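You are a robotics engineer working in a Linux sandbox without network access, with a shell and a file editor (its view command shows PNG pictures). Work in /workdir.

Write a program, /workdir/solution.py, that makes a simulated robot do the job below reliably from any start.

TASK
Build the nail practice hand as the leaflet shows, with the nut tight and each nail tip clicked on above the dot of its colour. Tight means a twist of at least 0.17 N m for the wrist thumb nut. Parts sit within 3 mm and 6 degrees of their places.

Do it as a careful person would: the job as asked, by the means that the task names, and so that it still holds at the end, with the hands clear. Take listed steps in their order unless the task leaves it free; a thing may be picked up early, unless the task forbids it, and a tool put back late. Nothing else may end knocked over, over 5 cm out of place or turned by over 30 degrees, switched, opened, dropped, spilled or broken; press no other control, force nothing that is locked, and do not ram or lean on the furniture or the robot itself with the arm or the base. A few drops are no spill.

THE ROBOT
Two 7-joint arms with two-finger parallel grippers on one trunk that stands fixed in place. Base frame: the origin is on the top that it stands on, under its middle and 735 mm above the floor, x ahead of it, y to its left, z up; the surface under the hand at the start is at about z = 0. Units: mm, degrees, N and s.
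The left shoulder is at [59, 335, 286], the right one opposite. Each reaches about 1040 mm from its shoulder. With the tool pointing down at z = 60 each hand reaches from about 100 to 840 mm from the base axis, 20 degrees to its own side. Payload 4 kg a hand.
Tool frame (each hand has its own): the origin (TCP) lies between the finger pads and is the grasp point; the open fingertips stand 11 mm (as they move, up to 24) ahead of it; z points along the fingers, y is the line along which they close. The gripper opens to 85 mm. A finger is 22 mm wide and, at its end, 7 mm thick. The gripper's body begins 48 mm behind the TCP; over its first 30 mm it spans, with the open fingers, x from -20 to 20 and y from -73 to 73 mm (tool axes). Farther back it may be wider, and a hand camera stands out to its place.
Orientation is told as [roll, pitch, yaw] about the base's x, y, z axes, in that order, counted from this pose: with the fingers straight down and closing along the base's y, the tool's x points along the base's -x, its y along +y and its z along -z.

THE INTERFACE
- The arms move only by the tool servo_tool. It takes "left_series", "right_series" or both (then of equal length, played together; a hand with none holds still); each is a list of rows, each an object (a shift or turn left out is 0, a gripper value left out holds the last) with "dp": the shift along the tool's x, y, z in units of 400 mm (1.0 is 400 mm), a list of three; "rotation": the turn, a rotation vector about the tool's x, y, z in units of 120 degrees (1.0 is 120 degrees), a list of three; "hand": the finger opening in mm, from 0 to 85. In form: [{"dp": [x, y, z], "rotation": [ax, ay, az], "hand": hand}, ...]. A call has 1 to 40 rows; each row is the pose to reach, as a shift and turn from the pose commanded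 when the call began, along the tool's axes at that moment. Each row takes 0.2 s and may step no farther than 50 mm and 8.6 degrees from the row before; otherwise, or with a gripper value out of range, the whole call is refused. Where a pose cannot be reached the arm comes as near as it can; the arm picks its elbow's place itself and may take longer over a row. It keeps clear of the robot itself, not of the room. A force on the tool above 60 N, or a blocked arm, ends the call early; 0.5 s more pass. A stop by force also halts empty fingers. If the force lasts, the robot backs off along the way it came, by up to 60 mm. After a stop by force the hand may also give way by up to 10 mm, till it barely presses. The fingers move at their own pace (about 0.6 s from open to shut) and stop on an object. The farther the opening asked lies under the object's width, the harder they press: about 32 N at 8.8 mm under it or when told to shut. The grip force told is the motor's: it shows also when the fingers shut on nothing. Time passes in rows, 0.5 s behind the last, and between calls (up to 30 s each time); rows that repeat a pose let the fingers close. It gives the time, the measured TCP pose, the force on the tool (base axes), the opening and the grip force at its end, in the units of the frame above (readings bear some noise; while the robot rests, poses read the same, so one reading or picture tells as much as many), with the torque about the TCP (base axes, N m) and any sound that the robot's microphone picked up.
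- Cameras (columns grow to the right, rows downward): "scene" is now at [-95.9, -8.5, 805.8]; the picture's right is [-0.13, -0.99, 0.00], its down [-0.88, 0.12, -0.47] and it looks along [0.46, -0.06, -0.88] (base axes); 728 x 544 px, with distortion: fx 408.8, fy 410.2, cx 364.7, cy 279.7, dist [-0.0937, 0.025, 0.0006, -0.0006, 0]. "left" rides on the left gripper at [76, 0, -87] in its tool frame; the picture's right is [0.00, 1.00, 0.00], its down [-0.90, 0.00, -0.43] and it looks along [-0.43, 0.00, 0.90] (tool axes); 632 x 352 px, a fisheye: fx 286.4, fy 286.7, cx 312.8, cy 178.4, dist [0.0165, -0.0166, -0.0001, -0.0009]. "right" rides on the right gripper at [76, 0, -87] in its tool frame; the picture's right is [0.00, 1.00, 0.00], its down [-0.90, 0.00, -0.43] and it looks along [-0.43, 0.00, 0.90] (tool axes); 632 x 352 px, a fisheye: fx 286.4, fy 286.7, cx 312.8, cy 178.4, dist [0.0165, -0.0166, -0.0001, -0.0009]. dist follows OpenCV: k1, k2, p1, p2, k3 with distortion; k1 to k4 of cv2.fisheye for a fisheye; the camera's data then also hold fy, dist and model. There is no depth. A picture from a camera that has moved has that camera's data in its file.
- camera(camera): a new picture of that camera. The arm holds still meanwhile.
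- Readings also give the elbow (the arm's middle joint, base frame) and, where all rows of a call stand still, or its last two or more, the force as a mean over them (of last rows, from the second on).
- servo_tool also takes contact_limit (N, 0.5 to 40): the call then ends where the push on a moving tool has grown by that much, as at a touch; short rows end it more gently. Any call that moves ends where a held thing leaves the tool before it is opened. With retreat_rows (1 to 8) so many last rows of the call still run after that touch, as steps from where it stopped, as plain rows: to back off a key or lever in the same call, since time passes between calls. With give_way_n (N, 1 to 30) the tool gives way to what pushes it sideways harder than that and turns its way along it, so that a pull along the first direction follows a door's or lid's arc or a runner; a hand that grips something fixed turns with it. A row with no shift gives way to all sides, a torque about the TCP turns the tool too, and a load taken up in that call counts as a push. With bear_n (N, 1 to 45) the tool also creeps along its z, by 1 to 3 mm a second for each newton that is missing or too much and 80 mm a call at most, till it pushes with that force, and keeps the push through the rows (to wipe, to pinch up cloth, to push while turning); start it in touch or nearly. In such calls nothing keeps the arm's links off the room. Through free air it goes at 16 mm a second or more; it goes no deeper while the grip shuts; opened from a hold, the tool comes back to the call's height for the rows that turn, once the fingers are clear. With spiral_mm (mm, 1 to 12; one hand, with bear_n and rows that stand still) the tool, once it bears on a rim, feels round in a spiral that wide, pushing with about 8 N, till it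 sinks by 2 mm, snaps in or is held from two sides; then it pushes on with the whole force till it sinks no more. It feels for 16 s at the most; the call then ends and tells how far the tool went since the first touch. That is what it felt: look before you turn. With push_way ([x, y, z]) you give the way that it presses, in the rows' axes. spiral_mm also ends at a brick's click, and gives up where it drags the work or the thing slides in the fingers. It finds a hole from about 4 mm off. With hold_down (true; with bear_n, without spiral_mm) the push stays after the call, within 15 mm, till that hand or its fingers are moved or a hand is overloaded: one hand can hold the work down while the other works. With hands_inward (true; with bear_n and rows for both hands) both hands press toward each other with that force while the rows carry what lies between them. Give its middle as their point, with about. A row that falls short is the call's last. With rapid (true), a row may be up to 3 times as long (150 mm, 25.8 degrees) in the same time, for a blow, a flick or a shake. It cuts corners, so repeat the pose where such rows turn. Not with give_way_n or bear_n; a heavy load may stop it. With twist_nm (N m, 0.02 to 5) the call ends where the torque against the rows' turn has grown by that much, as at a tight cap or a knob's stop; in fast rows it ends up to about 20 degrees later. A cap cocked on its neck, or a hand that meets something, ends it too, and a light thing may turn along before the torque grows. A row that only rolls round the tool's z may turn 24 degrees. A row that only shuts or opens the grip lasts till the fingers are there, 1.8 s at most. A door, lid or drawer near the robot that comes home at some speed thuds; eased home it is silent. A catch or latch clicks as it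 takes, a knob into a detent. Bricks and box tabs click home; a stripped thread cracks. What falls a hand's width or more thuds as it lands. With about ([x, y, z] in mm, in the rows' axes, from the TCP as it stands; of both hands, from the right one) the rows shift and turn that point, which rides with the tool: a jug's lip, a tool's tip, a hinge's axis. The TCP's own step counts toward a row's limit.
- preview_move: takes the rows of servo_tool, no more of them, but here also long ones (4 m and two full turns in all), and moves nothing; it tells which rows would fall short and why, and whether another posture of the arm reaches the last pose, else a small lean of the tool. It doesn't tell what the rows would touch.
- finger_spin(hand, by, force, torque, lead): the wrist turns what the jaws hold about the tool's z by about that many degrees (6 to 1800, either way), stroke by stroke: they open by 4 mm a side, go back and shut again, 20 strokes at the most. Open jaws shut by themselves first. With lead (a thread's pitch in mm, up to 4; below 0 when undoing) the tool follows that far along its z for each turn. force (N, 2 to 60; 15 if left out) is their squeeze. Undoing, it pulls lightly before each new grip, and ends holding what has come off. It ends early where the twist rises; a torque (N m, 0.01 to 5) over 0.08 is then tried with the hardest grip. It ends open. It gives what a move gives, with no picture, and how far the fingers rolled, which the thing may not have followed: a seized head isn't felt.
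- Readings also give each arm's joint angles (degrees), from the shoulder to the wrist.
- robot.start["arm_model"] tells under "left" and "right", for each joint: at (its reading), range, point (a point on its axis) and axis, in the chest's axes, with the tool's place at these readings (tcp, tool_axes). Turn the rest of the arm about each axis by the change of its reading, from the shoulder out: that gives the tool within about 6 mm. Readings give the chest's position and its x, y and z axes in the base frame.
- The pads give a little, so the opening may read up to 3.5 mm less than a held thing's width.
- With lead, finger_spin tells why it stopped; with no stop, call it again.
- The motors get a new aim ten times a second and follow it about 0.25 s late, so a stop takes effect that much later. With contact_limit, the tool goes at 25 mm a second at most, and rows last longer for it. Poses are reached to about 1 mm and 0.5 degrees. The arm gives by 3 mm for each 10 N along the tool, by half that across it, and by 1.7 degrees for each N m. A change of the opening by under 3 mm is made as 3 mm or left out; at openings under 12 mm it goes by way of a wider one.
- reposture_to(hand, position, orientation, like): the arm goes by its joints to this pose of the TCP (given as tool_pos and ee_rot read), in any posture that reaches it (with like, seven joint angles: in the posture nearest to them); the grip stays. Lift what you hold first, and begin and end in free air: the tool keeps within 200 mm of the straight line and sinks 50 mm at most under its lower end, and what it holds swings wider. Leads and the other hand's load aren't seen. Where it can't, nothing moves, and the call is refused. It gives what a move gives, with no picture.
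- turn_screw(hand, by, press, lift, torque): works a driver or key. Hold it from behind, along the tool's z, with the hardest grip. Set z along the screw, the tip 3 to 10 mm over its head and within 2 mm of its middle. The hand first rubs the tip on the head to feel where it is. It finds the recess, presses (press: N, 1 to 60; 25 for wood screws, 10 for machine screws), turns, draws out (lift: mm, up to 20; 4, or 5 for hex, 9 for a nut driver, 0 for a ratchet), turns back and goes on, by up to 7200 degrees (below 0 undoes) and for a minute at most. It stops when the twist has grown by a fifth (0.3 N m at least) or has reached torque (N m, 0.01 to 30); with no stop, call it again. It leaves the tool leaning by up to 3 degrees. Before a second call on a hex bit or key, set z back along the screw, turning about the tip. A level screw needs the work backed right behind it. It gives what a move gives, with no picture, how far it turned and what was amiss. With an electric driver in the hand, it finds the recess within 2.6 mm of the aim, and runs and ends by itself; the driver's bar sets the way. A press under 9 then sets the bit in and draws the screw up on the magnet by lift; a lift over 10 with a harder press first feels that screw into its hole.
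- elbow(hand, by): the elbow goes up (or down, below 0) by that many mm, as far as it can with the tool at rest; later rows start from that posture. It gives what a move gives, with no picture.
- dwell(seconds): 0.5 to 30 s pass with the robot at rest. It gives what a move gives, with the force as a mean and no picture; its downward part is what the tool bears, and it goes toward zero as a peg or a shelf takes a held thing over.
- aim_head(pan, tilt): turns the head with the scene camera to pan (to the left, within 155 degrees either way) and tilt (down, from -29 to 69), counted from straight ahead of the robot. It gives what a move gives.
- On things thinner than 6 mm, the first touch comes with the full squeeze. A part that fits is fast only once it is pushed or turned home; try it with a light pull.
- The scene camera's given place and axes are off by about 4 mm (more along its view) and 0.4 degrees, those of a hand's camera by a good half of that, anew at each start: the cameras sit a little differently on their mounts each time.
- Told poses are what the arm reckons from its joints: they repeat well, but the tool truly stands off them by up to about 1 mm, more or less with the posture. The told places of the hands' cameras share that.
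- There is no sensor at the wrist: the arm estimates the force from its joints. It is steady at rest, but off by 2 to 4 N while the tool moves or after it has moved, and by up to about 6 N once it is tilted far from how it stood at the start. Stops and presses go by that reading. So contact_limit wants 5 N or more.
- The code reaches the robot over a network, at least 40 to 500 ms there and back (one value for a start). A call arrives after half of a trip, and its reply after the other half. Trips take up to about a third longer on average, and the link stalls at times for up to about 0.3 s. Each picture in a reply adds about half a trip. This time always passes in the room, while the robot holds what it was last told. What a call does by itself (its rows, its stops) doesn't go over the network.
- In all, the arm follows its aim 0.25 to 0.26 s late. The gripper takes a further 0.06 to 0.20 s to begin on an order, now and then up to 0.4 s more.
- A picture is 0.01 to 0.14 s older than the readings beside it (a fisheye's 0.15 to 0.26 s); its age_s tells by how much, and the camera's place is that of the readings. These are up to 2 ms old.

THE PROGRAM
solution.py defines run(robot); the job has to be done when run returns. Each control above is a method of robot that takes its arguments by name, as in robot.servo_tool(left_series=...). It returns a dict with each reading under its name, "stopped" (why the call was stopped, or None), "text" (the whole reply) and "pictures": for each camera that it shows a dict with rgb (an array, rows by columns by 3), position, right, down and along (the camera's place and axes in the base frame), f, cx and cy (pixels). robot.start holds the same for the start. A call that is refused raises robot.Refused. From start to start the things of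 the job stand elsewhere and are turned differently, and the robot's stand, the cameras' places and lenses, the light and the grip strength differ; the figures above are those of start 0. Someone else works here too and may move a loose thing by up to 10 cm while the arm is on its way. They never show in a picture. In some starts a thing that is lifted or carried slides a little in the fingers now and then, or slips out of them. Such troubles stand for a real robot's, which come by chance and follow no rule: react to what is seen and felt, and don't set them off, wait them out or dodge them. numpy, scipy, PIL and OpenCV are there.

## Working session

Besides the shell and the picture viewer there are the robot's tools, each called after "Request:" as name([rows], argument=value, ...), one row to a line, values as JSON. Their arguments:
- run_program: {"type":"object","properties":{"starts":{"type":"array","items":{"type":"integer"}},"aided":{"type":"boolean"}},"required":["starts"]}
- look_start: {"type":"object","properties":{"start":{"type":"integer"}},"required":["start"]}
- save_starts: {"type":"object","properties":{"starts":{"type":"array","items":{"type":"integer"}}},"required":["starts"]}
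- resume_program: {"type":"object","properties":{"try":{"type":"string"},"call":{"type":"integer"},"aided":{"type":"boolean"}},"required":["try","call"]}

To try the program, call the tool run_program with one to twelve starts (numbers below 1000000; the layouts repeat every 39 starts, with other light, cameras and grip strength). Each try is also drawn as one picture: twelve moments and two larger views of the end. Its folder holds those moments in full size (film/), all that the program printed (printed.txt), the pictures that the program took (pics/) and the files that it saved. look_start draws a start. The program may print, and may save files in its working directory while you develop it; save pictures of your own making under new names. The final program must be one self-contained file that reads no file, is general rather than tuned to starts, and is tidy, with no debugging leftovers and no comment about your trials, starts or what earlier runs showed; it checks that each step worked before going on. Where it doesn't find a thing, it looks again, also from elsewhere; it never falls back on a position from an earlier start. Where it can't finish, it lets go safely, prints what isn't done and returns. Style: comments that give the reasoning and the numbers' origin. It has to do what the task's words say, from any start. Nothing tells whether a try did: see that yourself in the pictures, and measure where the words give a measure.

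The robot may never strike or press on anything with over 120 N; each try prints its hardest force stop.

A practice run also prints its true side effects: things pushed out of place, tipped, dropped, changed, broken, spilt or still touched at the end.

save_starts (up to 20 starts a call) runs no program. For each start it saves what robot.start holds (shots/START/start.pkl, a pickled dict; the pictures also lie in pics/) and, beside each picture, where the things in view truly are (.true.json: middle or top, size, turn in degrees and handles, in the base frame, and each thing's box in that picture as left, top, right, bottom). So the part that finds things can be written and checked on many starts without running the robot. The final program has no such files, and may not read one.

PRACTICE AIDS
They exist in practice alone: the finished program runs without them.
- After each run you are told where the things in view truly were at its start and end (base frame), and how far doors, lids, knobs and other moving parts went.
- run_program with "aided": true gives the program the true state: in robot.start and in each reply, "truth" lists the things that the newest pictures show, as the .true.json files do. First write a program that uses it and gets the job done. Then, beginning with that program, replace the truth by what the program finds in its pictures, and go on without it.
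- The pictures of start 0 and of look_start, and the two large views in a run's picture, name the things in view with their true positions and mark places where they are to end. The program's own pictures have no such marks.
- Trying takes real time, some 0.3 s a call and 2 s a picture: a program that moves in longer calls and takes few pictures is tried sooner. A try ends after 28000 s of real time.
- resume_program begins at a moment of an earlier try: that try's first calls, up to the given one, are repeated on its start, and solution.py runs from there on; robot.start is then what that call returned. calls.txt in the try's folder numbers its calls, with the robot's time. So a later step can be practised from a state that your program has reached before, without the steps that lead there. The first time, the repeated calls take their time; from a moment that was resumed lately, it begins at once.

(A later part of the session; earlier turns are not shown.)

```bash
cd /workdir && cat src/30_find.py
```

```text
# --------------------------------------------------------------------------
# Finding things in a picture without knowing where they are
# --------------------------------------------------------------------------
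WORK_AREA = np.array([450.0, 100.0, 0.0]), 1400.0  # middle and side of a square that holds all the arms reach
LEAST_ASKEW = 0.55  # match of a part that has fallen onto something: on the hand, skin against skin shows few edges
VIEW_RANGE = 400.0  # from here a hand camera shows a nail tip 10 pixels wide


def balanced(view):
    """The view's colours with the light's cast taken out: the table top is grey."""
    rgb = view.rgb[view.shown]
    level = rgb.mean(1, keepdims=True)
    grey = (np.ptp(rgb, axis=1) < 0.16 * level[:, 0]) & (level[:, 0] > 90) & (level[:, 0] < 248)
    return view.rgb / (np.median(rgb[grey] / level[grey], 0) if grey.sum() > 200 else 1.0)


def hue_and_chroma(rgb):
    red, green, blue = np.moveaxis(np.asarray(rgb, float), -1, 0)
    a, b = red - (green + blue) / 2, 0.866 * (green - blue)
    return np.degrees(np.arctan2(b, a)) % 360, np.hypot(a, b)


def find_slabs(view, size, inside):
    """Poses of rectangles that have an edge along their sides and `inside` true within; likeliest first."""
    shade = view.blurred(np.log(view.rgb + 20), 1.5)
    middle, scores = (np.array(view.shown.shape) - 1) / 2, []
    width, length = np.round(np.array(size) / view.step).astype(int)
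    for yaw in range(0, 180, 4):
        spin = cv2.getRotationMatrix2D(tuple(middle), yaw, 1.0)
        turned, filled, shown = (cv2.warpAffine(np.float32(image), spin, view.shown.shape, borderMode=border)
                                 for image, border in ((shade, cv2.BORDER_REPLICATE), (inside, 0), (view.shown, 0)))
        sides = []
        for axis, span, window in ((1, width, (3, int(0.85 * length))), (0, length, (int(0.85 * width), 3))):
            # A tenth in brightness from cell to cell is a full edge; what is hidden counts as a third of one.
            edge = np.minimum(np.abs(np.gradient(turned, axis=axis)).max(2) / 0.1, 1)
            edge = cv2.blur(ndimage.maximum_filter1d(edge, 3, axis) * shown + 0.3 * (1 - shown), window)
            sides += [np.roll(edge, span // 2, axis), np.roll(edge, -(span // 2), axis)]
        box = int(0.9 * width), int(0.9 * length)
        score = np.prod(sides, 0) ** 0.25 * cv2.blur(filled * shown, box) / np.maximum(cv2.blur(shown, box), 0.6)
        scores.append(cv2.warpAffine(score, spin, view.shown.shape, flags=cv2.WARP_INVERSE_MAP + cv2.INTER_LINEAR))
    scores = np.nan_to_num(scores)
    peaks = np.argwhere((scores == ndimage.maximum_filter(scores, (9, 11, 11), mode="wrap")) & (scores > 0.2))
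    return [flat(*view.place((column, row))[:2], 0, 4.0 * turn)
            for turn, row, column in peaks[np.argsort(-scores[tuple(peaks.T)])[:8]]]


def level_spread(shift, height=0.5, turn=5.0):
    """For `fit`: a thing that lies level."""
    return [shift, shift, height, 0.05, 0.05, turn]


def best_of(fits):
    return max(fits, key=lambda found: found.match * found.seen ** 0.3, default=Fit(flat(0, 0, 0)))


def fit_near(pictures, solids, guess):
    """Fit a slab whose place is known to 20 mm only, as from the scene camera."""
    rough = best_of(fit(pictures, solids, guess.shifted((x, y, 0)), level_spread(8, turn=2), reach=8)
                    for x in (0, -12, 12) for y in (0, -12, 12))
    return fit(pictures, solids, levelled(rough.pose, 0), level_spread(4, 1.0, 2), reach=4)


def find_rest(picture, solids):
    """The rest is the dark slab; its dots, and what is built on it, tell which way round it lies."""
    view = TopView(picture, WORK_AREA[0] + 10 * UP, WORK_AREA[1], 3.0)
    level, rgb = view.rgb.mean(2), balanced(view)
    dark = (level < 0.8 * np.percentile(level[view.shown], 75)) & (hue_and_chroma(rgb)[1] < 30)
    return best_of(fit([picture], solids, slab * flat(0, 0, 0, turn), level_spread(6), reach=9)
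                   for slab in find_slabs(view, REST_SIZE, dark + 0.8 * is_skin(rgb)) for turn in (0, 180))


def find_trays(picture, rest):
    """Fits of the green and the grey tray, for their floors and rims matter to the jaws."""
    view = TopView(picture, WORK_AREA[0] + 6 * UP, WORK_AREA[1], 3.0)
    level, (hue, chroma) = view.rgb.mean(2), hue_and_chroma(balanced(view))
    free = outside(rest, REST_SIZE, view.place(np.indices(hue.shape).T)) > 0
    insides = {"green tray": (chroma > 12) & (hue > 70) & (hue < 160),
               "grey tray": (chroma < 12) & (level > 60) & (level < 200) & free}
    return {kind: best_of(fit([picture], SHAPES[kind], slab, level_spread(5), reach=8)
                          for slab in find_slabs(view, TRAY_SIZE, inside)[:3]) for kind, inside in insides.items()}


def find_leaflet(picture):
    """(likeness, pose): the print is laid over the picture for every place and turn."""
    shades = np.array([[int(digit) for digit in row] for row in LEAFLET_PRINT.split()], float)
    shades = (shades - shades.mean()) / shades.std()
    heights = 240.0 - 20.0 * np.arange(len(shades))
    views = [TopView(picture, WORK_AREA[0] + z * UP, WORK_AREA[1] + 400, 5.0) for z in heights]
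    layers = [view.blurred(view.rgb.mean(2), 7.0) for view in views]
    best = (0.0, None)
    margin, count = 56, len(layers[0])  # the print reaches 280 mm from its middle at the most
    for yaw in range(0, 360, 4):
        product = total = squares = 0.0
        for row, layer, z in zip(shades, layers, heights):
            for shade, x in zip(row, range(-200, 201, 20)):
                a, b, _ = np.round(turn_z(yaw) @ (x, LEAFLET_FOOT + LEAFLET_SLOPE * z, 0) / 5.0).astype(int) + margin
                patch = layer[b:b + count - 2 * margin:2, a:a + count - 2 * margin:2]
                product, total, squares = product + shade * patch, total + patch, squares + patch ** 2
        likeness = product / shades.size / np.sqrt(squares / shades.size - (total / shades.size) ** 2 + 50)
        row, column = np.unravel_index(likeness.argmax(), likeness.shape)
        if likeness[row, column] > best[0]:
            best = likeness[row, column], flat(*views[0].place(2 * np.array([column, row]) + margin)[:2], 0, yaw)
    return best


def is_skin(rgb):
    hue, chroma = hue_and_chroma(rgb)
    return (chroma > 20) & (hue > 8) & (hue < 66)


def colour_gaps(rgb):
    """How unlike each nail colour it is; under 1 is within what that colour can look like."""
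    hue, chroma = hue_and_chroma(rgb)
    gaps = {f"{name} tip": max(abs(wrap(hue - middle)) / spread, 20 / (chroma + 1))
            for name, (middle, spread) in HUES.items()}
    cream = np.linalg.norm(chroma * toward(hue) - 12 * toward(35))
    return {**gaps, "white tip": max(cream / 24, 170 / (max(rgb) + 1))}


def tip_colour(picture, pose):
    """The more colourful half of a tip's top, which leaves out the glints; grey ground tells the light's cast."""
    ring = circle(0, 0, 1, 1, 16)
    top = picture.colours(picture.pixels(pose.out([ring * (6 * r, 10.5 * r, 6.5) for r in (0.25, 0.5, 0.7, 0.85)])))
    ground = np.median(picture.colours(picture.pixels(pose.out([ring * (15, 20, 0)])))[0], 0) + 1
    chroma = hue_and_chroma(top)[1]
    cast = ground / ground.mean() if np.ptp(ground) < 0.17 * ground.mean() else 1.0
    return top[chroma >= np.median(chroma)].mean(0) / cast ** 0.5  # only by half, as an overexposed top has lost it


def shows_socket(pictures, kind, pose):
    """Whether a tip lies on its dome: then in some views a patch of the socket's size is darker than its rim all round."""
    rim = np.array([(a * x, b * y, 0) for x, y in ((1, 0), (1, 0.6), (0.5, 1)) for a in (1, -1) for b in (1, -1)])
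    spots = np.array([[(x, y, 8.0)] for x in np.arange(-1.5, 1.6, 0.5) for y in np.arange(-7, 7.1, 0.5)])

    def darkness(picture):
        inner, outer = (picture.colours(picture.pixels(pose.out(spots + rim * size))).mean(-1) + 1
                        for size in ((1.9, 3.2, 0), (3.7, 5.2, 0)))
        return (inner / outer).max(1).min()

    # A white socket is the faintest, at about 0.92; the glints on a coloured dome can feign 0.95.
    return kind in TIPS and any(darkness(picture) < (0.96 if kind == "white tip" else 0.91) for picture in pictures)


def spots_of(view, image, inner, outer, clear, yaws=(0,), among=True):
    """(cell, turn) of the best spots where the image is higher on the ring `inner` than on `outer`, all round.

    Steps beyond `clear` count little more, so a faint thing scores and a strong edge on one side doesn't.
    """
    margin, count = 50, len(image)
    image = np.pad(image, margin, "edge")

    def shifted(ring, yaw):
        shifts = np.int32(np.round(ring @ turn_z(yaw).T / view.step)) + margin
        return [image[y:y + count, x:x + count] for x, y, _ in shifts]

    def score_at(yaw):
        steps = (a - b for a, b in zip(shifted(inner, yaw), shifted(outer, yaw)))
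        return sum(step / (np.abs(step) + clear) for step in steps) / len(inner)

    scores = np.array([view.blurred(score_at(yaw), 1.2) for yaw in yaws])
    score = scores.max(0) * (view.shown & among)
    cells = np.argwhere((score > 0.38) & (score == ndimage.maximum_filter(score, int(20 / view.step))))
    return [(cell, yaws[scores[:, cell[0], cell[1]].argmax()]) for cell in cells[np.argsort(-score[tuple(cells.T)])[:16]]]


def guess_by_holes(picture, view, at_height):
    """Palm, back and fingers: their holes are dark spots on skin, and show even where parts touch."""
    smooth, ring = view.blurred(view.rgb, 1.0), circle(0, 0, 0, 1, 12)
    holes = [cell for cell, _ in spots_of(view, -smooth[..., 0], 0.8 * ring, 6.0 * ring, 30,
                                          among=is_skin(view.blurred(view.rgb, 2.5)))]
    span = np.r_[PIN_HOLES[1] - PIN_HOLES[0], 0]
    # Counted from its ring, the first four of these lines lie within any finger, and the last two beside it.
    strips = np.array([np.linspace((x, -14, z), (x, -54, z), 16) for x, z in
                       ((-5, 2), (5, 2), (-4, 10), (4, 10), (-17, 6), (17, 6))])
    for hole in holes:
        guesses = []
        for mate, (kind, top) in itertools.product(holes, (("palm", BLOCK_TOP), ("back", BACK_TOP))):
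            first, second = at_height(hole, top), at_height(mate, top)
            if abs(np.linalg.norm(second - first) - np.linalg.norm(span)) < 4:
                guesses.append((kind, flat(*first, bearing(second - first) - bearing(span)) * flat(*-PIN_HOLES[0], 0)))
        poses = [flat(*at_height(hole, RING_TOP), yaw) for yaw in range(0, 360, 3)]
        skin = picture.colours(picture.pixels(np.array([pose.out(strips.reshape(-1, 3)) for pose in poses]))) @ SKIN
        skin = np.percentile(skin.reshape(len(poses), *strips.shape[:2]), 25, axis=2)
        along = poses[np.argmax(skin[:, :4].min(1) - 0.3 * skin[:, 4:].mean(1))]
        yield guesses + [(kind, along * flat(*-ring_of(kind))) for kind in FINGER_SIZES]


def guess_by_contrast(picture, view, at_height, kinds):
    """Nail tips are more colourful or brighter than what lies round them, and the nut is darker."""
    smooth, ring, yaws = view.blurred(view.rgb, 1.2), circle(0, 0, 0, 1, 12), range(0, 180, 20)
    inner, outer, chroma = ring * (4, 8.5, 0), ring * (10.5, 15.5, 0), np.float32(hue_and_chroma(smooth)[1])
    for image, clear in ((chroma, 20), (smooth @ np.float32((0.6, 0.4, 0)), 4)):
        for cell, yaw in spots_of(view, image, inner, outer, clear, yaws):
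            pose = flat(*at_height(cell, 6.0), yaw)
            gaps = colour_gaps(tip_colour(picture, pose))
            for kind in [kind for kind in sorted(gaps, key=gaps.get) if kind in kinds and gaps[kind] < 1.15][:1]:
                yield [(kind, pose), (kind, pose * HALF_TURN)]
    for cell, _ in spots_of(view, -smooth[..., 1], 8 * ring, 19 * ring, 30, among=chroma < 40):
        yield [("nut", flat(*at_height(cell, 8.0)))]


def guess_by_bars(view, at_height, kind):
    """A finger that lies on its side shows no hole, only a bar of skin."""
    end = FINGER_SIZES[kind][0] / 2
    sides = [(side, y) for side in (1, -1) for y in np.linspace(-0.7 * end, 0.7 * end, 5)]
    inner, outer = (np.array([(side * across, y, 0) for side, y in sides] + [(0, way * along, 0) for way in (1, -1)] * 2)
                    for across, along in ((2, end - 7), (14, end + 7)))
    for cell, yaw in spots_of(view, view.blurred(view.rgb @ np.float32(SKIN), 1.5), inner, outer, 10, range(0, 180, 9)):
        yield from (rolled(flat(*at_height(cell, FINGER_AXIS), yaw + turn), roll) for turn in (0, 180) for roll in (90, -90))


def merit(found):
    """Which of two fits to the same patch is the better: mirror images differ only in their scatter."""
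    return found.match - found.scatter


def in_good_view(picture, points, within=VIEW_RANGE):
    """For each point, whether a hand camera's picture shows it well enough to find a part there."""
    rays = points - picture.camera.p
    distances = np.linalg.norm(rays, axis=1)
    return (picture.shows(points, margin=3) & picture.frames(picture.pixels(points), margin=6)
            & (distances < within) & (-rays[:, 2] > 0.5 * distances))


def fit_lying(pictures, kind, guess):
    """Fit a part that lies level within some 6 mm of the guess."""
    reach = 3.5 + np.ptp(points_of(kind)[:, 1]) / 25
    rough = fit(pictures, SHAPES[kind], guess, level_spread(6, turn=12), reach=reach)
    return fit(pictures, SHAPES[kind], levelled(rough.pose, guess.p[2]), level_spread(3, 1.0), reach=3)


def fit_askew(pictures, kind, guess, rises=(0, -9, 9)):
    """Fit a part that may lean, and lie higher or lower along the line of sight. A tip is too round to show a lean."""
    lean, sight = (0.05 if kind in TIPS else 12.0), pictures[0].camera.p - guess.p
    rough = best_of(fit(pictures, SHAPES[kind], guess.shifted(rise * sight / sight[2]), [6, 6, 6, lean, lean, 12],
                        reach=3.5 + np.ptp(points_of(kind)[:, 1]) / 25) for rise in rises)
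    return fit(pictures, SHAPES[kind], rough.pose, [3, 3, 3, lean / 2, lean / 2, 5], reach=3)


def least_match(kind, distance):
    """True fits score higher. Shadow hides some of a tall part's outline; any pale patch is a little like the white tip."""
    if kind == "white tip":
        return 0.66 if distance < 210 else 0.76
    return 0.65 if kind in ("palm", "back", "nut") else 0.75


def near_view(picture):
    """A top view of what a hand camera's picture shows well."""
    eye = picture.camera.p
    view = TopView(picture, (*eye[:2], 12.0), 2 * min(VIEW_RANGE, 1.8 * eye[2]), 1.25)
    view.shown &= np.linalg.norm(view.place(np.indices(view.shown.shape).T) - eye, axis=2) < min(VIEW_RANGE, 2 * eye[2])
    return view


def under(picture, view, ground, cell, height):
    """The point under a thing that shows in this cell and stands `height` over the ground."""
    eye, place = picture.camera.p, view.place(cell[::-1])
    return eye + (place - eye) * (ground(place) + height - eye[2]) / (place[2] - eye[2]) - height * UP


def share_in_view(picture, kind, pose):
    return in_good_view(picture, pose.out(footprint(kind))).mean()


def find_parts(picture, ground, kinds):
    """The parts of these kinds that lie flat; `ground` gives the height of what a point lies over."""
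    view, parts = near_view(picture), []
    at_height = functools.partial(under, picture, view, ground)
    for guesses in itertools.chain(guess_by_holes(picture, view, at_height),
                                   guess_by_contrast(picture, view, at_height, kinds)):
        fits = [(kind, fit_lying([picture], kind, guess)) for kind, guess in guesses
                if kind in kinds and share_in_view(picture, kind, guess) > 0.5]
        for kind, best in sorted(fits, key=lambda pair: -merit(pair[1]))[:1]:
            least = least_match(kind, np.linalg.norm(best.pose.p - picture.camera.p))
            if best.match > least and share_in_view(picture, kind, best.pose) > 0.85:
                doubt = colour_gaps(tip_colour(picture, best.pose))[kind] if kind in TIPS else 0
                parts.append(Part(kind, levelled(best.pose), best.match - 0.1 * doubt))
    return apart(sorted(parts, key=lambda part: -part.score))


def toward_tenon(picture, kind, guess):
    """A finger's pose, swung about its ring to where a white spot shows: that stands out even on the palm."""
    ring, tenon = guess * flat(*ring_of(kind)), tenon_of(kind) + TENON_TOP * UP
    poses = [ring * flat(0, 0, 0, yaw) * flat(*-ring_of(kind)) for yaw in range(0, 360, 2)]
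    white = picture.colours(picture.pixels(np.array([pose.out(tenon + [(0, 0, 0), (-5.5, 0, 0), (5.5, 0, 0), (0, 10, 0)])
                                                     for pose in poses]))) @ WHITE
    return poses[np.argmax(white[:, 0] - white[:, 1:].max(1))]


def has_colour(picture, kind, pose):
    if kind in TIPS:
        return colour_gaps(tip_colour(picture, pose))[kind] < 1.15
    core = picture.colours(picture.pixels(pose.out(footprint(kind) * (0.4, 0.7, 0) + FINGER_AXIS * UP))[None])
    return (np.median(core[0] @ SKIN - 0.21 * core[0].mean(1)) > 10) == (kind != "nut")


def find_fallen(picture, kind, things):
    """Sightings of a part that may lie any way up, even on top of the hand.

    They are scored by the edges that the known `things` don't explain; the best comes first.
    """
    view, eye, parts = near_view(picture), picture.camera.p, []
    known = np.vstack([picture.pixels(pose.out(solid.rim(pose.into(eye), 1.5)[0]))
                       for pose, solids in things for solid in solids if solid.tint is not None])
    for height in (6.0, 24.0, 42.0):
        at_height = functools.partial(under, picture, view, lambda place, height=height: height)
        guesses = [guess for guesses in itertools.chain(guess_by_holes(picture, view, at_height),
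                                                        guess_by_contrast(picture, view, at_height, [kind]))
                   for its_kind, guess in guesses if its_kind == kind]
        if kind in FINGER_SIZES:
            guesses += [other for guess in guesses for other in (rolled(guess, 180), toward_tenon(picture, kind, guess))]
            guesses += guess_by_bars(view, at_height, kind)
        for guess in guesses:
            if share_in_view(picture, kind, guess) > 0.7:
                found = fit_askew([picture], kind, guess)
                if found.match > LEAST_ASKEW and found.seen > 0.7 and has_colour(picture, kind, found.pose):
                    edges = found.edges[0]
                    new = cdist(edges.found, known).min(1) * picture.scale_at(found.pose.p) > 2.5
                    parts.append(Part(kind, found.pose, found.match * np.average(new, weights=edges.weights)))
    return apart(sorted((part for part in parts if part.score > 0.25), key=lambda part: -part.score))


def covers(part, point):
    """Whether the point lies within the part's outline, seen from above."""
    return ConvexHull(part.pose.out(points_of(part.kind))[:, :2]).equations.dot((*point[:2], 1)).max() < 2


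def apart(parts):
    """Of sightings at one place, the first."""
    kept = []
    for part in parts:
        if not any(covers(other, part.pose.p) or covers(part, other.pose.p) for other in kept):
            kept.append(part)
    return kept
```

```bash
cd /workdir && cat src/55_look.py
```

```text
# --------------------------------------------------------------------------
# Looking round: the head's camera finds the large things, the hands' cameras the parts
# --------------------------------------------------------------------------
HEAD_AIMS = [(25, 58), (-25, 58), (0, 45), (0, 66)]  # pan and tilt, where the first picture doesn't do


def scene_pictures(cell):
    yield Picture(cell.robot.camera(camera="scene")["pictures"]["scene"])
    if cell.rest is None:  # the arms hid other things when they stood at their start
        yield Picture(cell.robot.start["pictures"]["scene"])
    for pan, tilt in HEAD_AIMS:
        cell.call("aim_head", pan=pan, tilt=tilt)
        yield Picture(cell.robot.camera(camera="scene")["pictures"]["scene"])


def survey(cell):
    """Find leaflet, rest and trays, with the arms standing aside."""
    for arm in cell.arms:
        arm.park()
    built = [Solid(seat.pose.out(solid.points), solid.tint, solid.weight)
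             for seat in cell.built if seat.kind not in TIPS for solid in SHAPES[seat.kind]]
    leaflet, best = (0.0, None), {}
    for picture in scene_pictures(cell):
        leaflet = max(leaflet, find_leaflet(picture), key=lambda found: found[0])
        picture = picture.behind([(leaflet[1], SHAPES["leaflet"])] if leaflet[0] > 0.8 else [])
        rest = best_of([find_rest(picture, SHAPES["rest"] + built), *best.get("rest", [])])
        best = {kind: [best_of([found, *best.get(kind, [])])]
                for kind, found in {"rest": rest, **find_trays(picture, rest.pose)}.items()}
        print("survey", round(leaflet[0], 2), {k: (show(v[0].pose), round(v[0].match, 2)) for k, v in best.items()})  # DEV
        # Wrong finds score under 0.7 for the leaflet and about 0.5 for the others.
        if leaflet[0] > 0.8 and rest.match > 0.7 and all(found.match > 0.58 for found, in best.values()):
            break
    if leaflet[0] < 0.6 or min(found.match for found, in best.values()) < 0.45:
        raise Trouble("the leaflet, the rest or a tray is not to be seen")
    cell.leaflet, rough = leaflet[1], {kind: levelled(found.pose, 0) for kind, (found,) in best.items()}
    rest = rough.pop("rest")
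    # This camera is good to 20 mm only, so what the hands' cameras have measured stands unless it has moved.
    if cell.rest is None or differ(cell.rest, rest, 22, 5):
        cell.rest = rest
    known = {tray.kind: tray for tray in cell.trays if not differ(tray.pose, rough[tray.kind], 30, 180)}
    cell.trays = [known.get(kind, Part(kind, pose, score=0.0)) for kind, pose in rough.items()]
    cell.mark_bounds()


def calibrate(cell, arm):
    """Find how a hand camera sits: the rest has to come out at one place from all round. Gives the pictures."""
    outward, views = bearing(cell.rest.p - shoulder_of(arm.side)), []
    for turn in (-110, -40, 40, 110):
        headings = outward + turn + np.array([0, -15, 15])
        tool = cell.viewpoint(arm, cell.rest.out((0, -25, REST_TOP)), 215, headings)[1]
        if tool and cell.reach(arm, tool, WIDE_OPEN):
            views.append(cell.check_rest([cell.photo(arm)]))
    sets = [found.edges[0] for found in views if not differ(found.pose, cell.rest, 12, 2)]
    if len(views) < 2:  # out of this arm's reach, which then has little use for its camera
        return []
    if len(sets) < 2:
        raise Trouble("the rest has been moved")
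    # The plate's edge is blurred by its shadow, so the dots count more.
    weights = np.concatenate([edges.weights * np.where(edges.pieces == 0, 0.3, 1) for edges in sets])

    def rest_at(x):
        return cell.rest.nudged(np.r_[x[6:8], 0, 0, 0, x[8]])

    def misses(x):  # the mounts are off by about 2 mm and 0.2 degrees, and each posture by 0.4 mm
        found = []
        for edges, shift in zip(sets, x[9:].reshape(-1, 3)):
            edges.picture.remount(x[:6])
            found.append(edges.misses(rest_at(x).shifted(shift)))
        return np.r_[np.concatenate(found) * np.sqrt(weights) / 0.5, x[:3] / 2, x[3:6] / 0.2, x[9:] / 0.4]

    x = least_squares(misses, np.zeros(9 + 3 * len(sets)), loss="soft_l1", x_scale=0.1).x
    arm.mount, cell.rest = x[:6], rest_at(x)
    print("mount", arm.side, len(sets), x[:9].round(2))  # DEV
    return [edges.picture for edges in sets]


def read_dots(cell, pictures):
    """The kind of tip for each digit. Each colour is there once, which settles red against pink."""
    gaps = []
    for *_, dot in DIGITS:
        points = cell.rest.out(circle(*dot, REST_TOP, 1.8, 8))
        colours = [picture.colours(picture.pixels(points)[None])[0] for picture in pictures
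                   if picture.behind([(cell.rest, SHAPES["rest"])]).shows(points, margin=0.5).all()]
        if not colours:
            raise Trouble("a dot on the rest is not to be seen")
        gaps.append(colour_gaps(np.median(np.vstack(colours), 0)))
    print("dots", [{k: round(float(v), 1) for k, v in g.items() if v < 2} for g in gaps])  # DEV
    return min(itertools.permutations(TIPS), key=lambda kinds: sum(gap[kind] ** 2 for gap, kind in zip(gaps, kinds)))


def take_stock(cell, picture, but=None):
    """Bring the trays and the list of loose parts up to date with a hand camera's picture."""
    for tray in cell.trays:  # its score is how much of its outline the best view so far has matched
        if in_good_view(picture, tray.pose.out(footprint(tray.kind))).mean() > max(tray.score, 0.3):
            found = fit_near([picture], SHAPES[tray.kind], tray.pose)
            print("  tray", tray.kind, show(found.pose), f"{found.match:.2f} {found.seen:.2f}", tru("palm parts tray" if tray.kind[:4] == "gree" else "finger parts tray", tray.pose.p))  # DEV
            if found.match > 0.55 and found.match * found.seen > tray.score:
                tray.pose, tray.score = levelled(found.pose, 0), found.match * found.seen
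    picture = picture.behind([(cell.rest, SHAPES["rest"][1:])]
                             + [(cell.rest * seat.pose, SHAPES[seat.kind]) for seat in cell.built])
    seen = [part for part in find_parts(picture, cell.ground, cell.wanted())
            if cell.beyond_bounds(part.pose.p) < 0 and not cell.is_mirage(part)]
    others = [part for part in cell.loose if part is not but]
    # A part is gone where the picture would surely show it; where it is seen anew, the new sighting counts.
    unseen = [part for part in others
              if part.askew or not in_good_view(picture, part.pose.out(footprint(part.kind)), 300).all()
              or fit([picture], SHAPES[part.kind], part.pose, level_spread(2, 1, 3)).match > least_match(part.kind, 0) - 0.1]
    cell.last_seen.update({part.kind: part.pose.p for part in others})
    cell.loose = apart([but] * (but is not None) + sorted(seen + unseen, key=lambda part: -part.score - 0.1 * (part in seen)))
    cell.mark_bounds()
    print("  stock", [(part.kind, part.pose.p[:2].round().tolist(), round(float(part.score), 2)) for part in seen], "dropped", [part.kind for part in others if not any(q.kind == part.kind for q in cell.loose)])  # DEV


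def glance(cell, point, distance):
    """Take stock round a point. Gives the picture, or None if no arm gets a view."""
    picture = cell.look_at(point, distance)
    if picture:
        take_stock(cell, picture)
    return picture


def how_it_lies(pictures, part, kinds):
    """(kind, fit) of a part that may have fallen. A finger may lie on any side, and be another of these kinds."""
    def best(guesses):
        fits = [(kind, fit_askew(pictures, kind, guess, range(-27, 28, 9))) for kind, guess in guesses]
        return max(fits, key=lambda pair: merit(pair[1]) - (pair[1].seen < 0.7))

    if part.kind not in FINGER_SIZES:
        return best([(part.kind, part.pose)])
    pose = best((part.kind, rolled(pose, roll)) for pose in (part.pose, part.pose * HALF_TURN)
                for roll in (0, 90, 180, 270))[1].pose
    return best((kind, pose * flat(*end * (ring_of(part.kind) - ring_of(kind))))
                for kind in FINGER_SIZES if kind in kinds for end in (1, -1)[:1 + (kind != part.kind)])


def examine(cell, part, pictures=()):
    """Find out from two sides how a part lies that may have fallen. Gives whether it is what it was taken for."""
    places = [part.pose.p + side * 35 * toward(part.pose.yaw) for side in (1, -1)]
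    pictures = [*pictures, *filter(None, (cell.look_at(place, 190) for place in places))]
    if not pictures:
        return True
    kind, found = how_it_lies(pictures, part, cell.wanted())
    ground = cell.ground(found.pose.p)
    level = fit_lying(pictures, kind, levelled(found.pose, ground))
    print("  examined", kind, show(found.pose), f"{found.match:.2f} {found.seen:.2f} {merit(found):.2f} level {level.match:.2f} {merit(level):.2f}", tru(kind, found.pose.p))  # DEV
    if found.match < LEAST_ASKEW or found.seen < 0.7:
        cell.forget(part, mirage=True)
        return False
    expected, part.kind, part.score = part.kind, kind, found.match
    # Two views tell a tilt to 2 degrees and a height to 2 mm; a tip on its dome looks 4 mm higher than it lies.
    off_ground = found.pose.tilt > 3.5 or found.pose.p[2] - ground > (7 if kind in TIPS else 3)
    if off_ground and merit(found) > merit(level) + 0.03:
        part.lie_askew(found.pose)
    else:
        part.pose, part.askew, part.roll = levelled(level.pose, ground), False, part.roll * (kind in TIPS)
        part.roll = part.roll or 180 * shows_socket(pictures, kind, part.pose)
    return kind == expected


def look_for_fallen(cell, picture, kind):
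    for part in find_fallen(picture, kind, cell.things())[:2]:
        print("  fallen?", kind, show(part.pose), f"{part.score:.2f}")  # DEV
        if cell.is_open(part.pose.p[None], 30)[0] and not cell.is_mirage(part):  # the leaflet's foot is a pale bar, too
            part.lie_askew(part.pose)
            cell.loose.append(part)
            found = examine(cell, part, [picture])
            cell.loose = apart(cell.loose)  # from close by it may have turned out to be a known one
            if found:
                return


def search(cell, kinds, distances):
    """Look over the table until parts of all these kinds are known, from each distance in turn.

    It begins round where a part was seen last, or else round the tray that it belongs in.
    """
    def missing():
        return next(iter(Counter(kinds) - Counter(part.kind for part in cell.loose)), None)

    grid = np.array([(x, y, 0.0) for x in range(0, 1100, 30) for y in range(-600, 800, 30)])
    unseen = dict.fromkeys(distances, grid[cell.is_open(grid, 10)])
    for within, distance in itertools.product((150, np.inf), distances):
        while kind := missing():
            points = unseen[distance]
            away = np.linalg.norm(points - cell.last_seen.get(kind, cell.trays[kind not in (*LARGE, "nut")].pose.p) * (1, 1, 0), axis=1)
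            if not (away < within).any():
                break
            odds, spans = (away < within) / (1 + (away / 120) ** 4), cdist(points, points)
            best = np.argmax(np.maximum(1 - spans / (0.5 * distance), 0) @ odds)
            print("search", kind, distance, points[best], len(points))  # DEV
            picture = glance(cell, points[best] + cell.ground(points[best]) * UP, distance)
            done = spans[best] < 0.2 * distance  # this much has had the best view that there is
            if picture:  # farther out a point counts as seen with room for a part round it
                room = circle(0, 0, 0, 15 + np.ptp(points_of(kind)[:, 1]) / 4, 4)
                done |= np.all([in_good_view(picture, points + shift, 1.35 * distance) for shift in room], 0)
                if kind in cell.astray and missing() == kind:
                    look_for_fallen(cell, picture, kind)
            unseen[distance] = points[~done]
```

```bash
cd /workdir && cat src/40_arm.py
```

```text
# --------------------------------------------------------------------------
# The arms: reach, clearance and moves
# --------------------------------------------------------------------------
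SIDES = {"left": 1, "right": -1}
SHOULDER = np.array([60.0, 330.0, 285.7])  # the left one; these lengths are those of arm_model
UPPER_ARM, FOREARM, WRIST_TO_TCP = 420.8, 314.3, 309.5
JOINT_RANGE = np.array([175, 126, 175, 145, 175, 117, 175])
# Shoulder to wrist: the elbow's stops allow 243 to 735 mm; the rest is room for corrections.
NEAREST, FARTHEST = 256.0, 724.0
SWIVELS = np.arange(-45.0, 61.0, 7.5)  # of the elbow round the shoulder-wrist line, outward from on top
CAMERA_ON_TOOL = np.array([76.0, 0.0, -87.0])
JAW_WIDTH, JAW_THICK, WIDE_OPEN = 22.0, 7.0, 85.0
SIDE_LIMIT = 790.0  # no part of an arm goes farther sideways: a wall may stand at the table's end
FURNITURE_TOP = 330.0  # a counter beside the table, with what stands on it
PARK_HEIGHT = 430.0
SWEEP_STEP = np.array([36.0, 4.0, 36.0, 7.0, 7.0, 7.0])  # about one row's worth of each number of `to_sweep`


def fingertip_reach(opening):
    """How far the fingertips stand ahead of the TCP (measured by touching the table)."""
    return np.interp(opening, [0, 15, 25, 40, 60, 74, 85], [24.0, 24.0, 23.6, 22.3, 18.5, 14.6, 10.6])


@functools.cache
def jaw_points(opening):
    """Points all over the lower parts of both jaws."""
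    tip = fingertip_reach(opening)
    return np.array([(x, side * (opening / 2 + depth * (JAW_THICK + 0.15 * up + 0.8 * max(up - 39, 0))), tip - up)
                     for x in np.linspace(-JAW_WIDTH / 2, JAW_WIDTH / 2, 7) for side in (1, -1)
                     for depth in (0, 0.5, 1) for up in (0, 4, 9, 15, 22, 30, 39, 48, 57)])


def gripper_balls(opening):
    """Balls (x, y, z, radius) that cover the two jaws behind their pads, the gripper, its cameras and the wrist."""
    y = opening / 2 + 10
    return np.array([(0, y, -15, 17), (0, -y, -15, 17), (0, 50, -58, 25), (0, -50, -58, 25),
                     (0, 46, -90, 24), (0, -46, -90, 24), (0, 0, -100, 42), (-38, 0, -140, 26),
                     (82, 0, -105, 27), (65, 25, -155, 35), (65, -25, -155, 35),
                     (0, 0, -170, 50), (0, 0, -235, 50), (0, 0, -300, 52)], float)


def shoulder_of(side):
    return SHOULDER * (1, SIDES[side], 1)


def wrist_of(tool):
    return tool.p - WRIST_TO_TCP * tool.R[:, 2]


def spin_of(side, tool):
    """How far the hand's camera is turned from pointing away from the shoulder; mostly the last joint's doing."""
    return wrap(tool.yaw + 180 - bearing(wrist_of(tool) - shoulder_of(side)))


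def balls_gap(first, second):
    return (cdist(first[:, :3], second[:, :3]) - first[:, 3:] - second[:, 3]).min()


def best_posture(side, tool):
    """(discomfort, joint angles, elbow) of the easiest posture for a tool pose, or None.

    The links' small sideways offsets are left out, which is good to a degree or two.
    """
    sign, shoulder, wrist = SIDES[side], shoulder_of(side), wrist_of(tool)
    span = np.linalg.norm(wrist - shoulder)
    if not NEAREST <= span <= FARTHEST:
        return None
    axis = (wrist - shoulder) / span
    along = (UPPER_ARM ** 2 - FOREARM ** 2 + span ** 2) / (2 * span)
    # An upper arm that passes the vertical leaves the shoulder's joints half a turn round.
    outward = np.degrees(np.arccos(axis[2]) - np.arccos(along / UPPER_ARM))
    if outward < 4:
        return None
    top = UP - axis[2] * axis
    top /= np.linalg.norm(top) + 1e-9
    swivel = np.radians(SWIVELS)[:, None]
    elbows = shoulder + along * axis + np.sqrt(UPPER_ARM ** 2 - along ** 2) * (
        np.cos(swivel) * top + np.sin(swivel) * sign * np.cross(top, axis))
    # Each pair of joints points the next link; the later links are then told in that link's axes.
    links = np.stack([elbows - shoulder, wrist - elbows, np.tile(tool.R[:, 2], (len(elbows), 1)),
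                      np.tile(-tool.R[:, 0], (len(elbows), 1))])
    joints = []
    for k in range(3):
        x, y, z = links[..., 0], links[..., 1], links[..., 2]
        swing, bend = np.arctan2(y[k], x[k]), np.arctan2(np.hypot(x[k], y[k]), z[k])
        if k == 2:  # a nearly straight wrist bends the other way rather than swing half round
            other_way = (np.abs(swing) > np.pi / 2) & (bend < np.radians(45))
            swing, bend = np.where(other_way, swing - np.sign(swing) * np.pi, swing), np.where(other_way, -bend, bend)
        x, y = np.cos(swing) * x + np.sin(swing) * y, np.cos(swing) * y - np.sin(swing) * x
        links = np.stack([np.cos(bend) * x - np.sin(bend) * z, y, np.cos(bend) * z + np.sin(bend) * x], -1)
        joints += [swing * (sign if k else -sign), bend]
    joints.append(sign * np.arctan2(links[3, :, 1], links[3, :, 0]))
    joints = np.degrees(joints).T
    room = JOINT_RANGE - np.abs(joints)
    cost = (np.abs(SWIVELS - 12) / 15 + np.maximum(25 - room[:, [0, 2, 4, 6]], 0).sum(1) / 5
            + np.maximum(10 - room[:, 5], 0) / 2 + np.maximum(15 - np.abs(joints[:, 5]), 0) / 8)
    cost[room[:, [0, 1, 2, 4, 5, 6]].min(1) < 4] = np.inf
    cost[np.abs(sign * joints[:, 6] + spin_of(side, tool)) > 180] = np.inf  # wound up by more than half a turn
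    k = np.argmin(cost)
    if np.isinf(cost[k]):
        return None
    strain = (max(span - 690, 0) + max(290 - span, 0)) / 10 + max(14 - outward, 0) / 4 + max(15 - joints[k, 5], 0) / 3
    return cost[k] + strain, joints[k], elbows[k]


def to_sweep(side, tool, joints):
    """A pose as the wrist's radius, bearing and height round the shoulder, and the hand's roll, pitch and spin.

    Straight lines in these numbers keep the wrist within reach, and the last joint off its stops:
    it can't turn right round, so it tells which whole turn the spin is counted in.
    """
    wrist = wrist_of(tool) - shoulder_of(side)
    roll, pitch, yaw = Rotation.from_matrix(tool.R @ FINGERS_DOWN).as_euler("xyz", degrees=True)
    spin = -SIDES[side] * joints[6]
    spin += wrap(yaw + 180 - bearing(wrist) - spin)
    return np.array([np.hypot(*wrist[:2]), bearing(wrist), wrist[2], roll, pitch, spin])


def from_sweep(side, place):
    radius, direction, height, roll, pitch, spin = place
    axes = Rotation.from_euler("xyz", (roll, pitch, direction + spin - 180), degrees=True).as_matrix() @ FINGERS_DOWN
    return Pose(shoulder_of(side) + radius * toward(direction) + height * UP + WRIST_TO_TCP * axes[:, 2], axes)


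def connect(first, last, is_free):
    """Places from the first to the last with free legs between them, or None.

    Where the straight way is blocked, paths grow at random from both ends till two of them meet.
    """
    chance, paths = np.random.default_rng(0), ([[first]], [[last]])
    head, tail = [first], [last]
    for k in range(1500):
        if is_free(head[-1], tail[0]):
            places = head + tail
            for place in places[1:-1]:  # cut the corners that can be cut
                at = next(i for i, each in enumerate(places) if each is place)
                if is_free(places[at - 1], places[at + 1]):
                    del places[at]
            return places
        own, others = paths[k % 2], paths[1 - k % 2]
        path = own[chance.integers(len(own))]
        place = path[-1] + SWEEP_STEP * (chance.normal(0, (2, 2, 2, 0.3, 1.5, 4)) + (0, 0, 1, 0, 0, 0))
        if is_free(path[-1], place) if own is paths[0] else is_free(place, path[-1]):
            own.append(path + [place])
            nearest = min(others, key=lambda other: np.linalg.norm((other[-1] - place) / SWEEP_STEP))
            head, tail = (own[-1], nearest[::-1]) if own is paths[0] else (nearest, own[-1][::-1])
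    return None


class Arm:
    """One arm.

    Rows count from the commanded pose, which is never told, and each move ends some 0.25 mm off it
    at random. So `aim` keeps a reckoning of it that leans on the readings only bit by bit.
    """

    def __init__(self, cell, side):
        self.cell, self.robot, self.side = cell, cell.robot, side
        self.aim = self.pose
        self.mount = np.zeros(6)  # the hand camera's true place and turn against the told ones
        self.glare = 0.0  # how much of its recent pictures was overexposed; from a third on, parts get hard to tell
        self.held, self.grip = None, 0.0
        self.setbacks = []  # tool axes with which something has gone wrong, so that a retry prefers others
        # High and out to its own side, it is clear of the other arm and of the head's view.
        place = shoulder_of(side) + 450 * toward(30 * SIDES[side])
        self.parking = tool_pose((*place[:2], PARK_HEIGHT), -60 * SIDES[side])
        self.parked_bulk = self.bulk(self.parking, best_posture(side, self.parking)[2], WIDE_OPEN)

    def reading(self, name):
        return np.array(self.cell.readings[f"{self.side}_{name}"], float)

    @property
    def pose(self):
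        turn = Rotation.from_euler("xyz", self.reading("ee_rot"), degrees=True).as_matrix()
        return Pose(self.reading("tool_pos"), turn @ FINGERS_DOWN)

    @property
    def force(self):
        return self.reading("contact_force")

    @property
    def opening(self):
        return float(self.reading("opening"))

    def bulk(self, tool, elbow, opening):
        """Balls (x, y, z, radius) that cover the hand and then the arm's two long links."""
        hand, wrist, shoulder = gripper_balls(opening), wrist_of(tool), shoulder_of(self.side)
        links = [wrist + (elbow - wrist) * k / 4 for k in (1, 2, 3, 4)]
        links += [elbow + (shoulder - elbow) * k / 5 for k in (1, 2, 3)]
        return np.c_[np.vstack([tool.out(hand[:, :3]), links]), np.r_[hand[:, 3], [60.0] * 3, [72.0] * 4]]

    def discomfort(self, tool, opening=WIDE_OPEN, margin=8.0, beside=None):
        """How awkward a pose is; infinite where it is out of reach, or too near a thing or the other arm.

        That arm is taken to be parked, unless `beside` gives its bulk.
        """
        posture = best_posture(self.side, tool)
        if posture is None:
            return np.inf
        balls, shoulder = self.bulk(tool, posture[2], opening), shoulder_of(self.side)
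        hand, body = balls[:-7], balls[2:]
        gap = min((self.cell.distance_to_room(balls[:, :3], self.side) - balls[:, 3]).min(),
                  (self.cell.distance_to_work(body[:, :3]) - body[:, 3]).min(),
                  (post_distance(hand[:, :3], shoulder[:2], 52.0, shoulder[2] + 50) - hand[:, 3]).min(),
                  balls_gap(balls, self.cell.other_than(self).parked_bulk if beside is None else beside))
        if gap < margin:
            return np.inf
        setbacks = sum(np.abs(tool.R - axes).max() < 0.1 for axes in self.setbacks)
        return posture[0] + max(30 - gap, 0) / 10 + 6 * setbacks + 25 * max(self.glare - 0.33, 0)

    def rows(self, poses, opening=None):
        steps = [self.aim.inverse() * pose for pose in poses]
        return [{"dp": list(step.p / 400.0), **({} if opening is None else {"hand": float(opening)}),
                 "rotation": list(Rotation.from_matrix(step.R).as_rotvec(degrees=True) / 120.0)} for step in steps]

    def follow(self, poses, opening=None, pressing=False, **options):
        """Go through the poses, one row each. Gives the reason for a stop, or None."""
        stopped = self.cell.call("servo_tool", **{f"{self.side}_series": self.rows(poses, opening)}, **options)["stopped"]
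        off = poses[-1].step_to(self.pose)
        if stopped:
            self.aim = self.pose
        elif pressing:  # the arm gives way, so the reading says nothing of the aim
            self.aim = poses[-1]
        else:
            fell_short = np.linalg.norm(off[:3]) > 2.5 or np.linalg.norm(off[3:]) > 1.5
            self.aim = poses[-1].nudged(off if fell_short else 0.35 * off)
        if self.held and (self.opening < self.grip - 3 or "left the tool" in (stopped or "")):
            kind, self.held = self.held.kind, None
            self.cell.last_seen[kind] = self.pose.p
            self.cell.astray.add(kind)
            raise Trouble(f"the {kind} has slipped out of the jaws")
        return stopped

    def line(self, goal, step=40.0, rest=0, **options):
        """A straight move in rows of at most `step` mm and 7 degrees, then `rest` rows of standing still."""
        return self.follow(between(self.aim, goal, step, most=40 - rest) + [goal] * rest, **options)

    def command(self, name, **arguments):
        """Any other control that moves this arm."""
        reply = self.cell.call(name, hand=self.side, **arguments)
        self.aim = self.pose
        return reply

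    def set_jaws(self, opening):
        if abs(self.opening - opening) > 1.5:
            self.follow([self.aim] * 3, opening=opening, pressing=True)

    def front(self, tool, *openings):
        """Points of the jaws and of what they hold."""
        points = [jaw_points(opening) for opening in openings]
        points += [self.held.pose.out(points_of(self.held.kind))] if self.held else []
        return tool.out(np.vstack(points))

    def lowest(self, tool, *openings):
        return self.front(tool, *openings)[:, 2].min()

    def route(self, goal, opening):
        """Rows that lead to the goal clear of everything; None if there are none."""
        start, posture, other = self.aim, best_posture(self.side, goal), self.cell.other_than(self)
        if posture is None:
            return None
        beside = None if other.is_parked else other.bulk(other.pose, other.reading("elbow"), other.opening)

        def leg(first, last):
            if abs(last[5]) > max(abs(first[5]), 185):
                return None
            poses = []
            for place in np.linspace(first, last, int(np.linalg.norm((last - first) / SWEEP_STEP)) + 2):
                pose = from_sweep(self.side, place)
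                pose = pose.raised(max(self.cell.passing_height(pose.p) - self.lowest(pose, opening, self.opening), 0))
                # The ends may be tight, but in between there is room for the arm's cutting of corners.
                margin = min(3 + 0.15 * min(np.linalg.norm(pose.p - end.p) for end in (start, goal)), 20)
                if poses and (self.cell.distance_to_leaflet(self.front(pose, opening)).min() < 1.6 * margin
                              or np.isinf(self.discomfort(pose, opening, margin, beside))):
                    return None
                poses.append(pose)
            return poses

        places = connect(to_sweep(self.side, start, self.reading("joint angles")), to_sweep(self.side, goal, posture[1]), leg)
        if places is None:
            return None
        corners = [start, *itertools.chain(*(leg(a, b) for a, b in zip(places, places[1:]))), goal]
        return [row for a, b in zip(corners, corners[1:]) for row in between(a, b, 42.0, 8.0)]

    def travel(self, goal, opening=None):
        """Go anywhere. Gives whether the arm got there."""
        rows = self.route(goal, self.opening if opening is None else opening)
        if rows is None: print("NO ROUTE", self.side, self.pose.p, heading_and_lean(self.pose), goal.p, heading_and_lean(goal))  # DEV
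        if rows is None:
            return False
        while rows:  # in pieces, so that neither the hand nor the elbow strays far from the route
            count = next((max(k, 4) for k, row in enumerate(rows[:16]) if self.is_stretched(row)), 16)
            piece, rows = rows[:count], rows[count:]
            stopped = self.follow(piece, opening=opening)
            if stopped:
                raise Trouble(f"the {self.side} arm was stopped on its way: {stopped}")
            if np.linalg.norm(self.pose.p - piece[-1].p) > 15:
                print("STRAYED", self.side, self.pose.p, piece[-1].p, self.reading("joint angles"))  # DEV
                return False
            self.raise_elbow()
        self.line(goal, rest=1)
        off = self.pose.step_to(goal)
        return np.linalg.norm(off[:3]) < 5 and np.linalg.norm(off[3:]) < 3

    def is_stretched(self, tool):
        """Reaching so far, the elbow lies low over the leaflet, and it swings most as the hand turns."""
        wrist = wrist_of(tool)
        return np.linalg.norm(wrist - shoulder_of(self.side)) > 620 and wrist[2] < 520

    @property
    def is_twisted(self):
        """A wrist that passes near the straight may end bent the other way, and then its joints soon run out."""
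        return self.reading("joint angles")[5] < -45

    def raise_elbow(self):
        """The elbow drifts round the shoulder-wrist line as the hand turns; bring it back on top."""
        shoulder = shoulder_of(self.side)
        axis = wrist_of(self.pose) - shoulder
        axis /= np.linalg.norm(axis)
        out = self.reading("elbow") - shoulder
        out -= (out @ axis) * axis
        highest = np.linalg.norm(out) * np.hypot(axis[0], axis[1])
        swivel, sag = (30, 10) if self.is_stretched(self.pose) else (50, 40)
        if out[2] < np.cos(np.radians(swivel)) * highest and highest - out[2] > sag:
            print("elbow", self.side, self.reading("joint angles"))  # DEV
            self.command("elbow", by=0.97 * highest - out[2])
            print("  ->", self.reading("joint angles"))  # DEV

    @property
    def is_parked(self):
        return np.linalg.norm(self.pose.p - self.parking.p) < 20

    def rise(self):
        self.line(self.pose.raised(max(PARK_HEIGHT - self.pose.p[2], 0)))

    def park(self):
        """Stand aside, with the joints unwound."""
        if not self.is_parked and not any(self.travel(self.parking) for _ in range(2)):
            last = self.reading("joint angles")[6]
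            if abs(last) > 160:  # at its stop the last joint would end any move
                self.line(self.pose.raised(40) * flat(0, 0, 0, -45 * SIDES[self.side] * np.sign(last)))
            self.rise()
        joints = best_posture(self.side, self.parking)[1]
        angles = Rotation.from_matrix(self.parking.R @ FINGERS_DOWN).as_euler("xyz", degrees=True)
        for _ in range(3):  # the robot's own search for a way doesn't always succeed
            unwound = self.is_parked and np.abs(self.reading("joint angles") - joints).max() < 120
            # A move by the joints isn't checked against the room and may dip by 50 mm, so only up high.
            if unwound or self.pose.p[2] < FURNITURE_TOP + 50:
                break
            print("REPOSTURE", self.side, self.pose.p, self.reading("joint angles"))  # DEV
            with contextlib.suppress(Trouble):
                self.command("reposture_to", position=list(self.parking.p), orientation=list(angles), like=list(joints))
        if not self.is_parked:
            raise Trouble(f"the {self.side} arm finds no way out")
```

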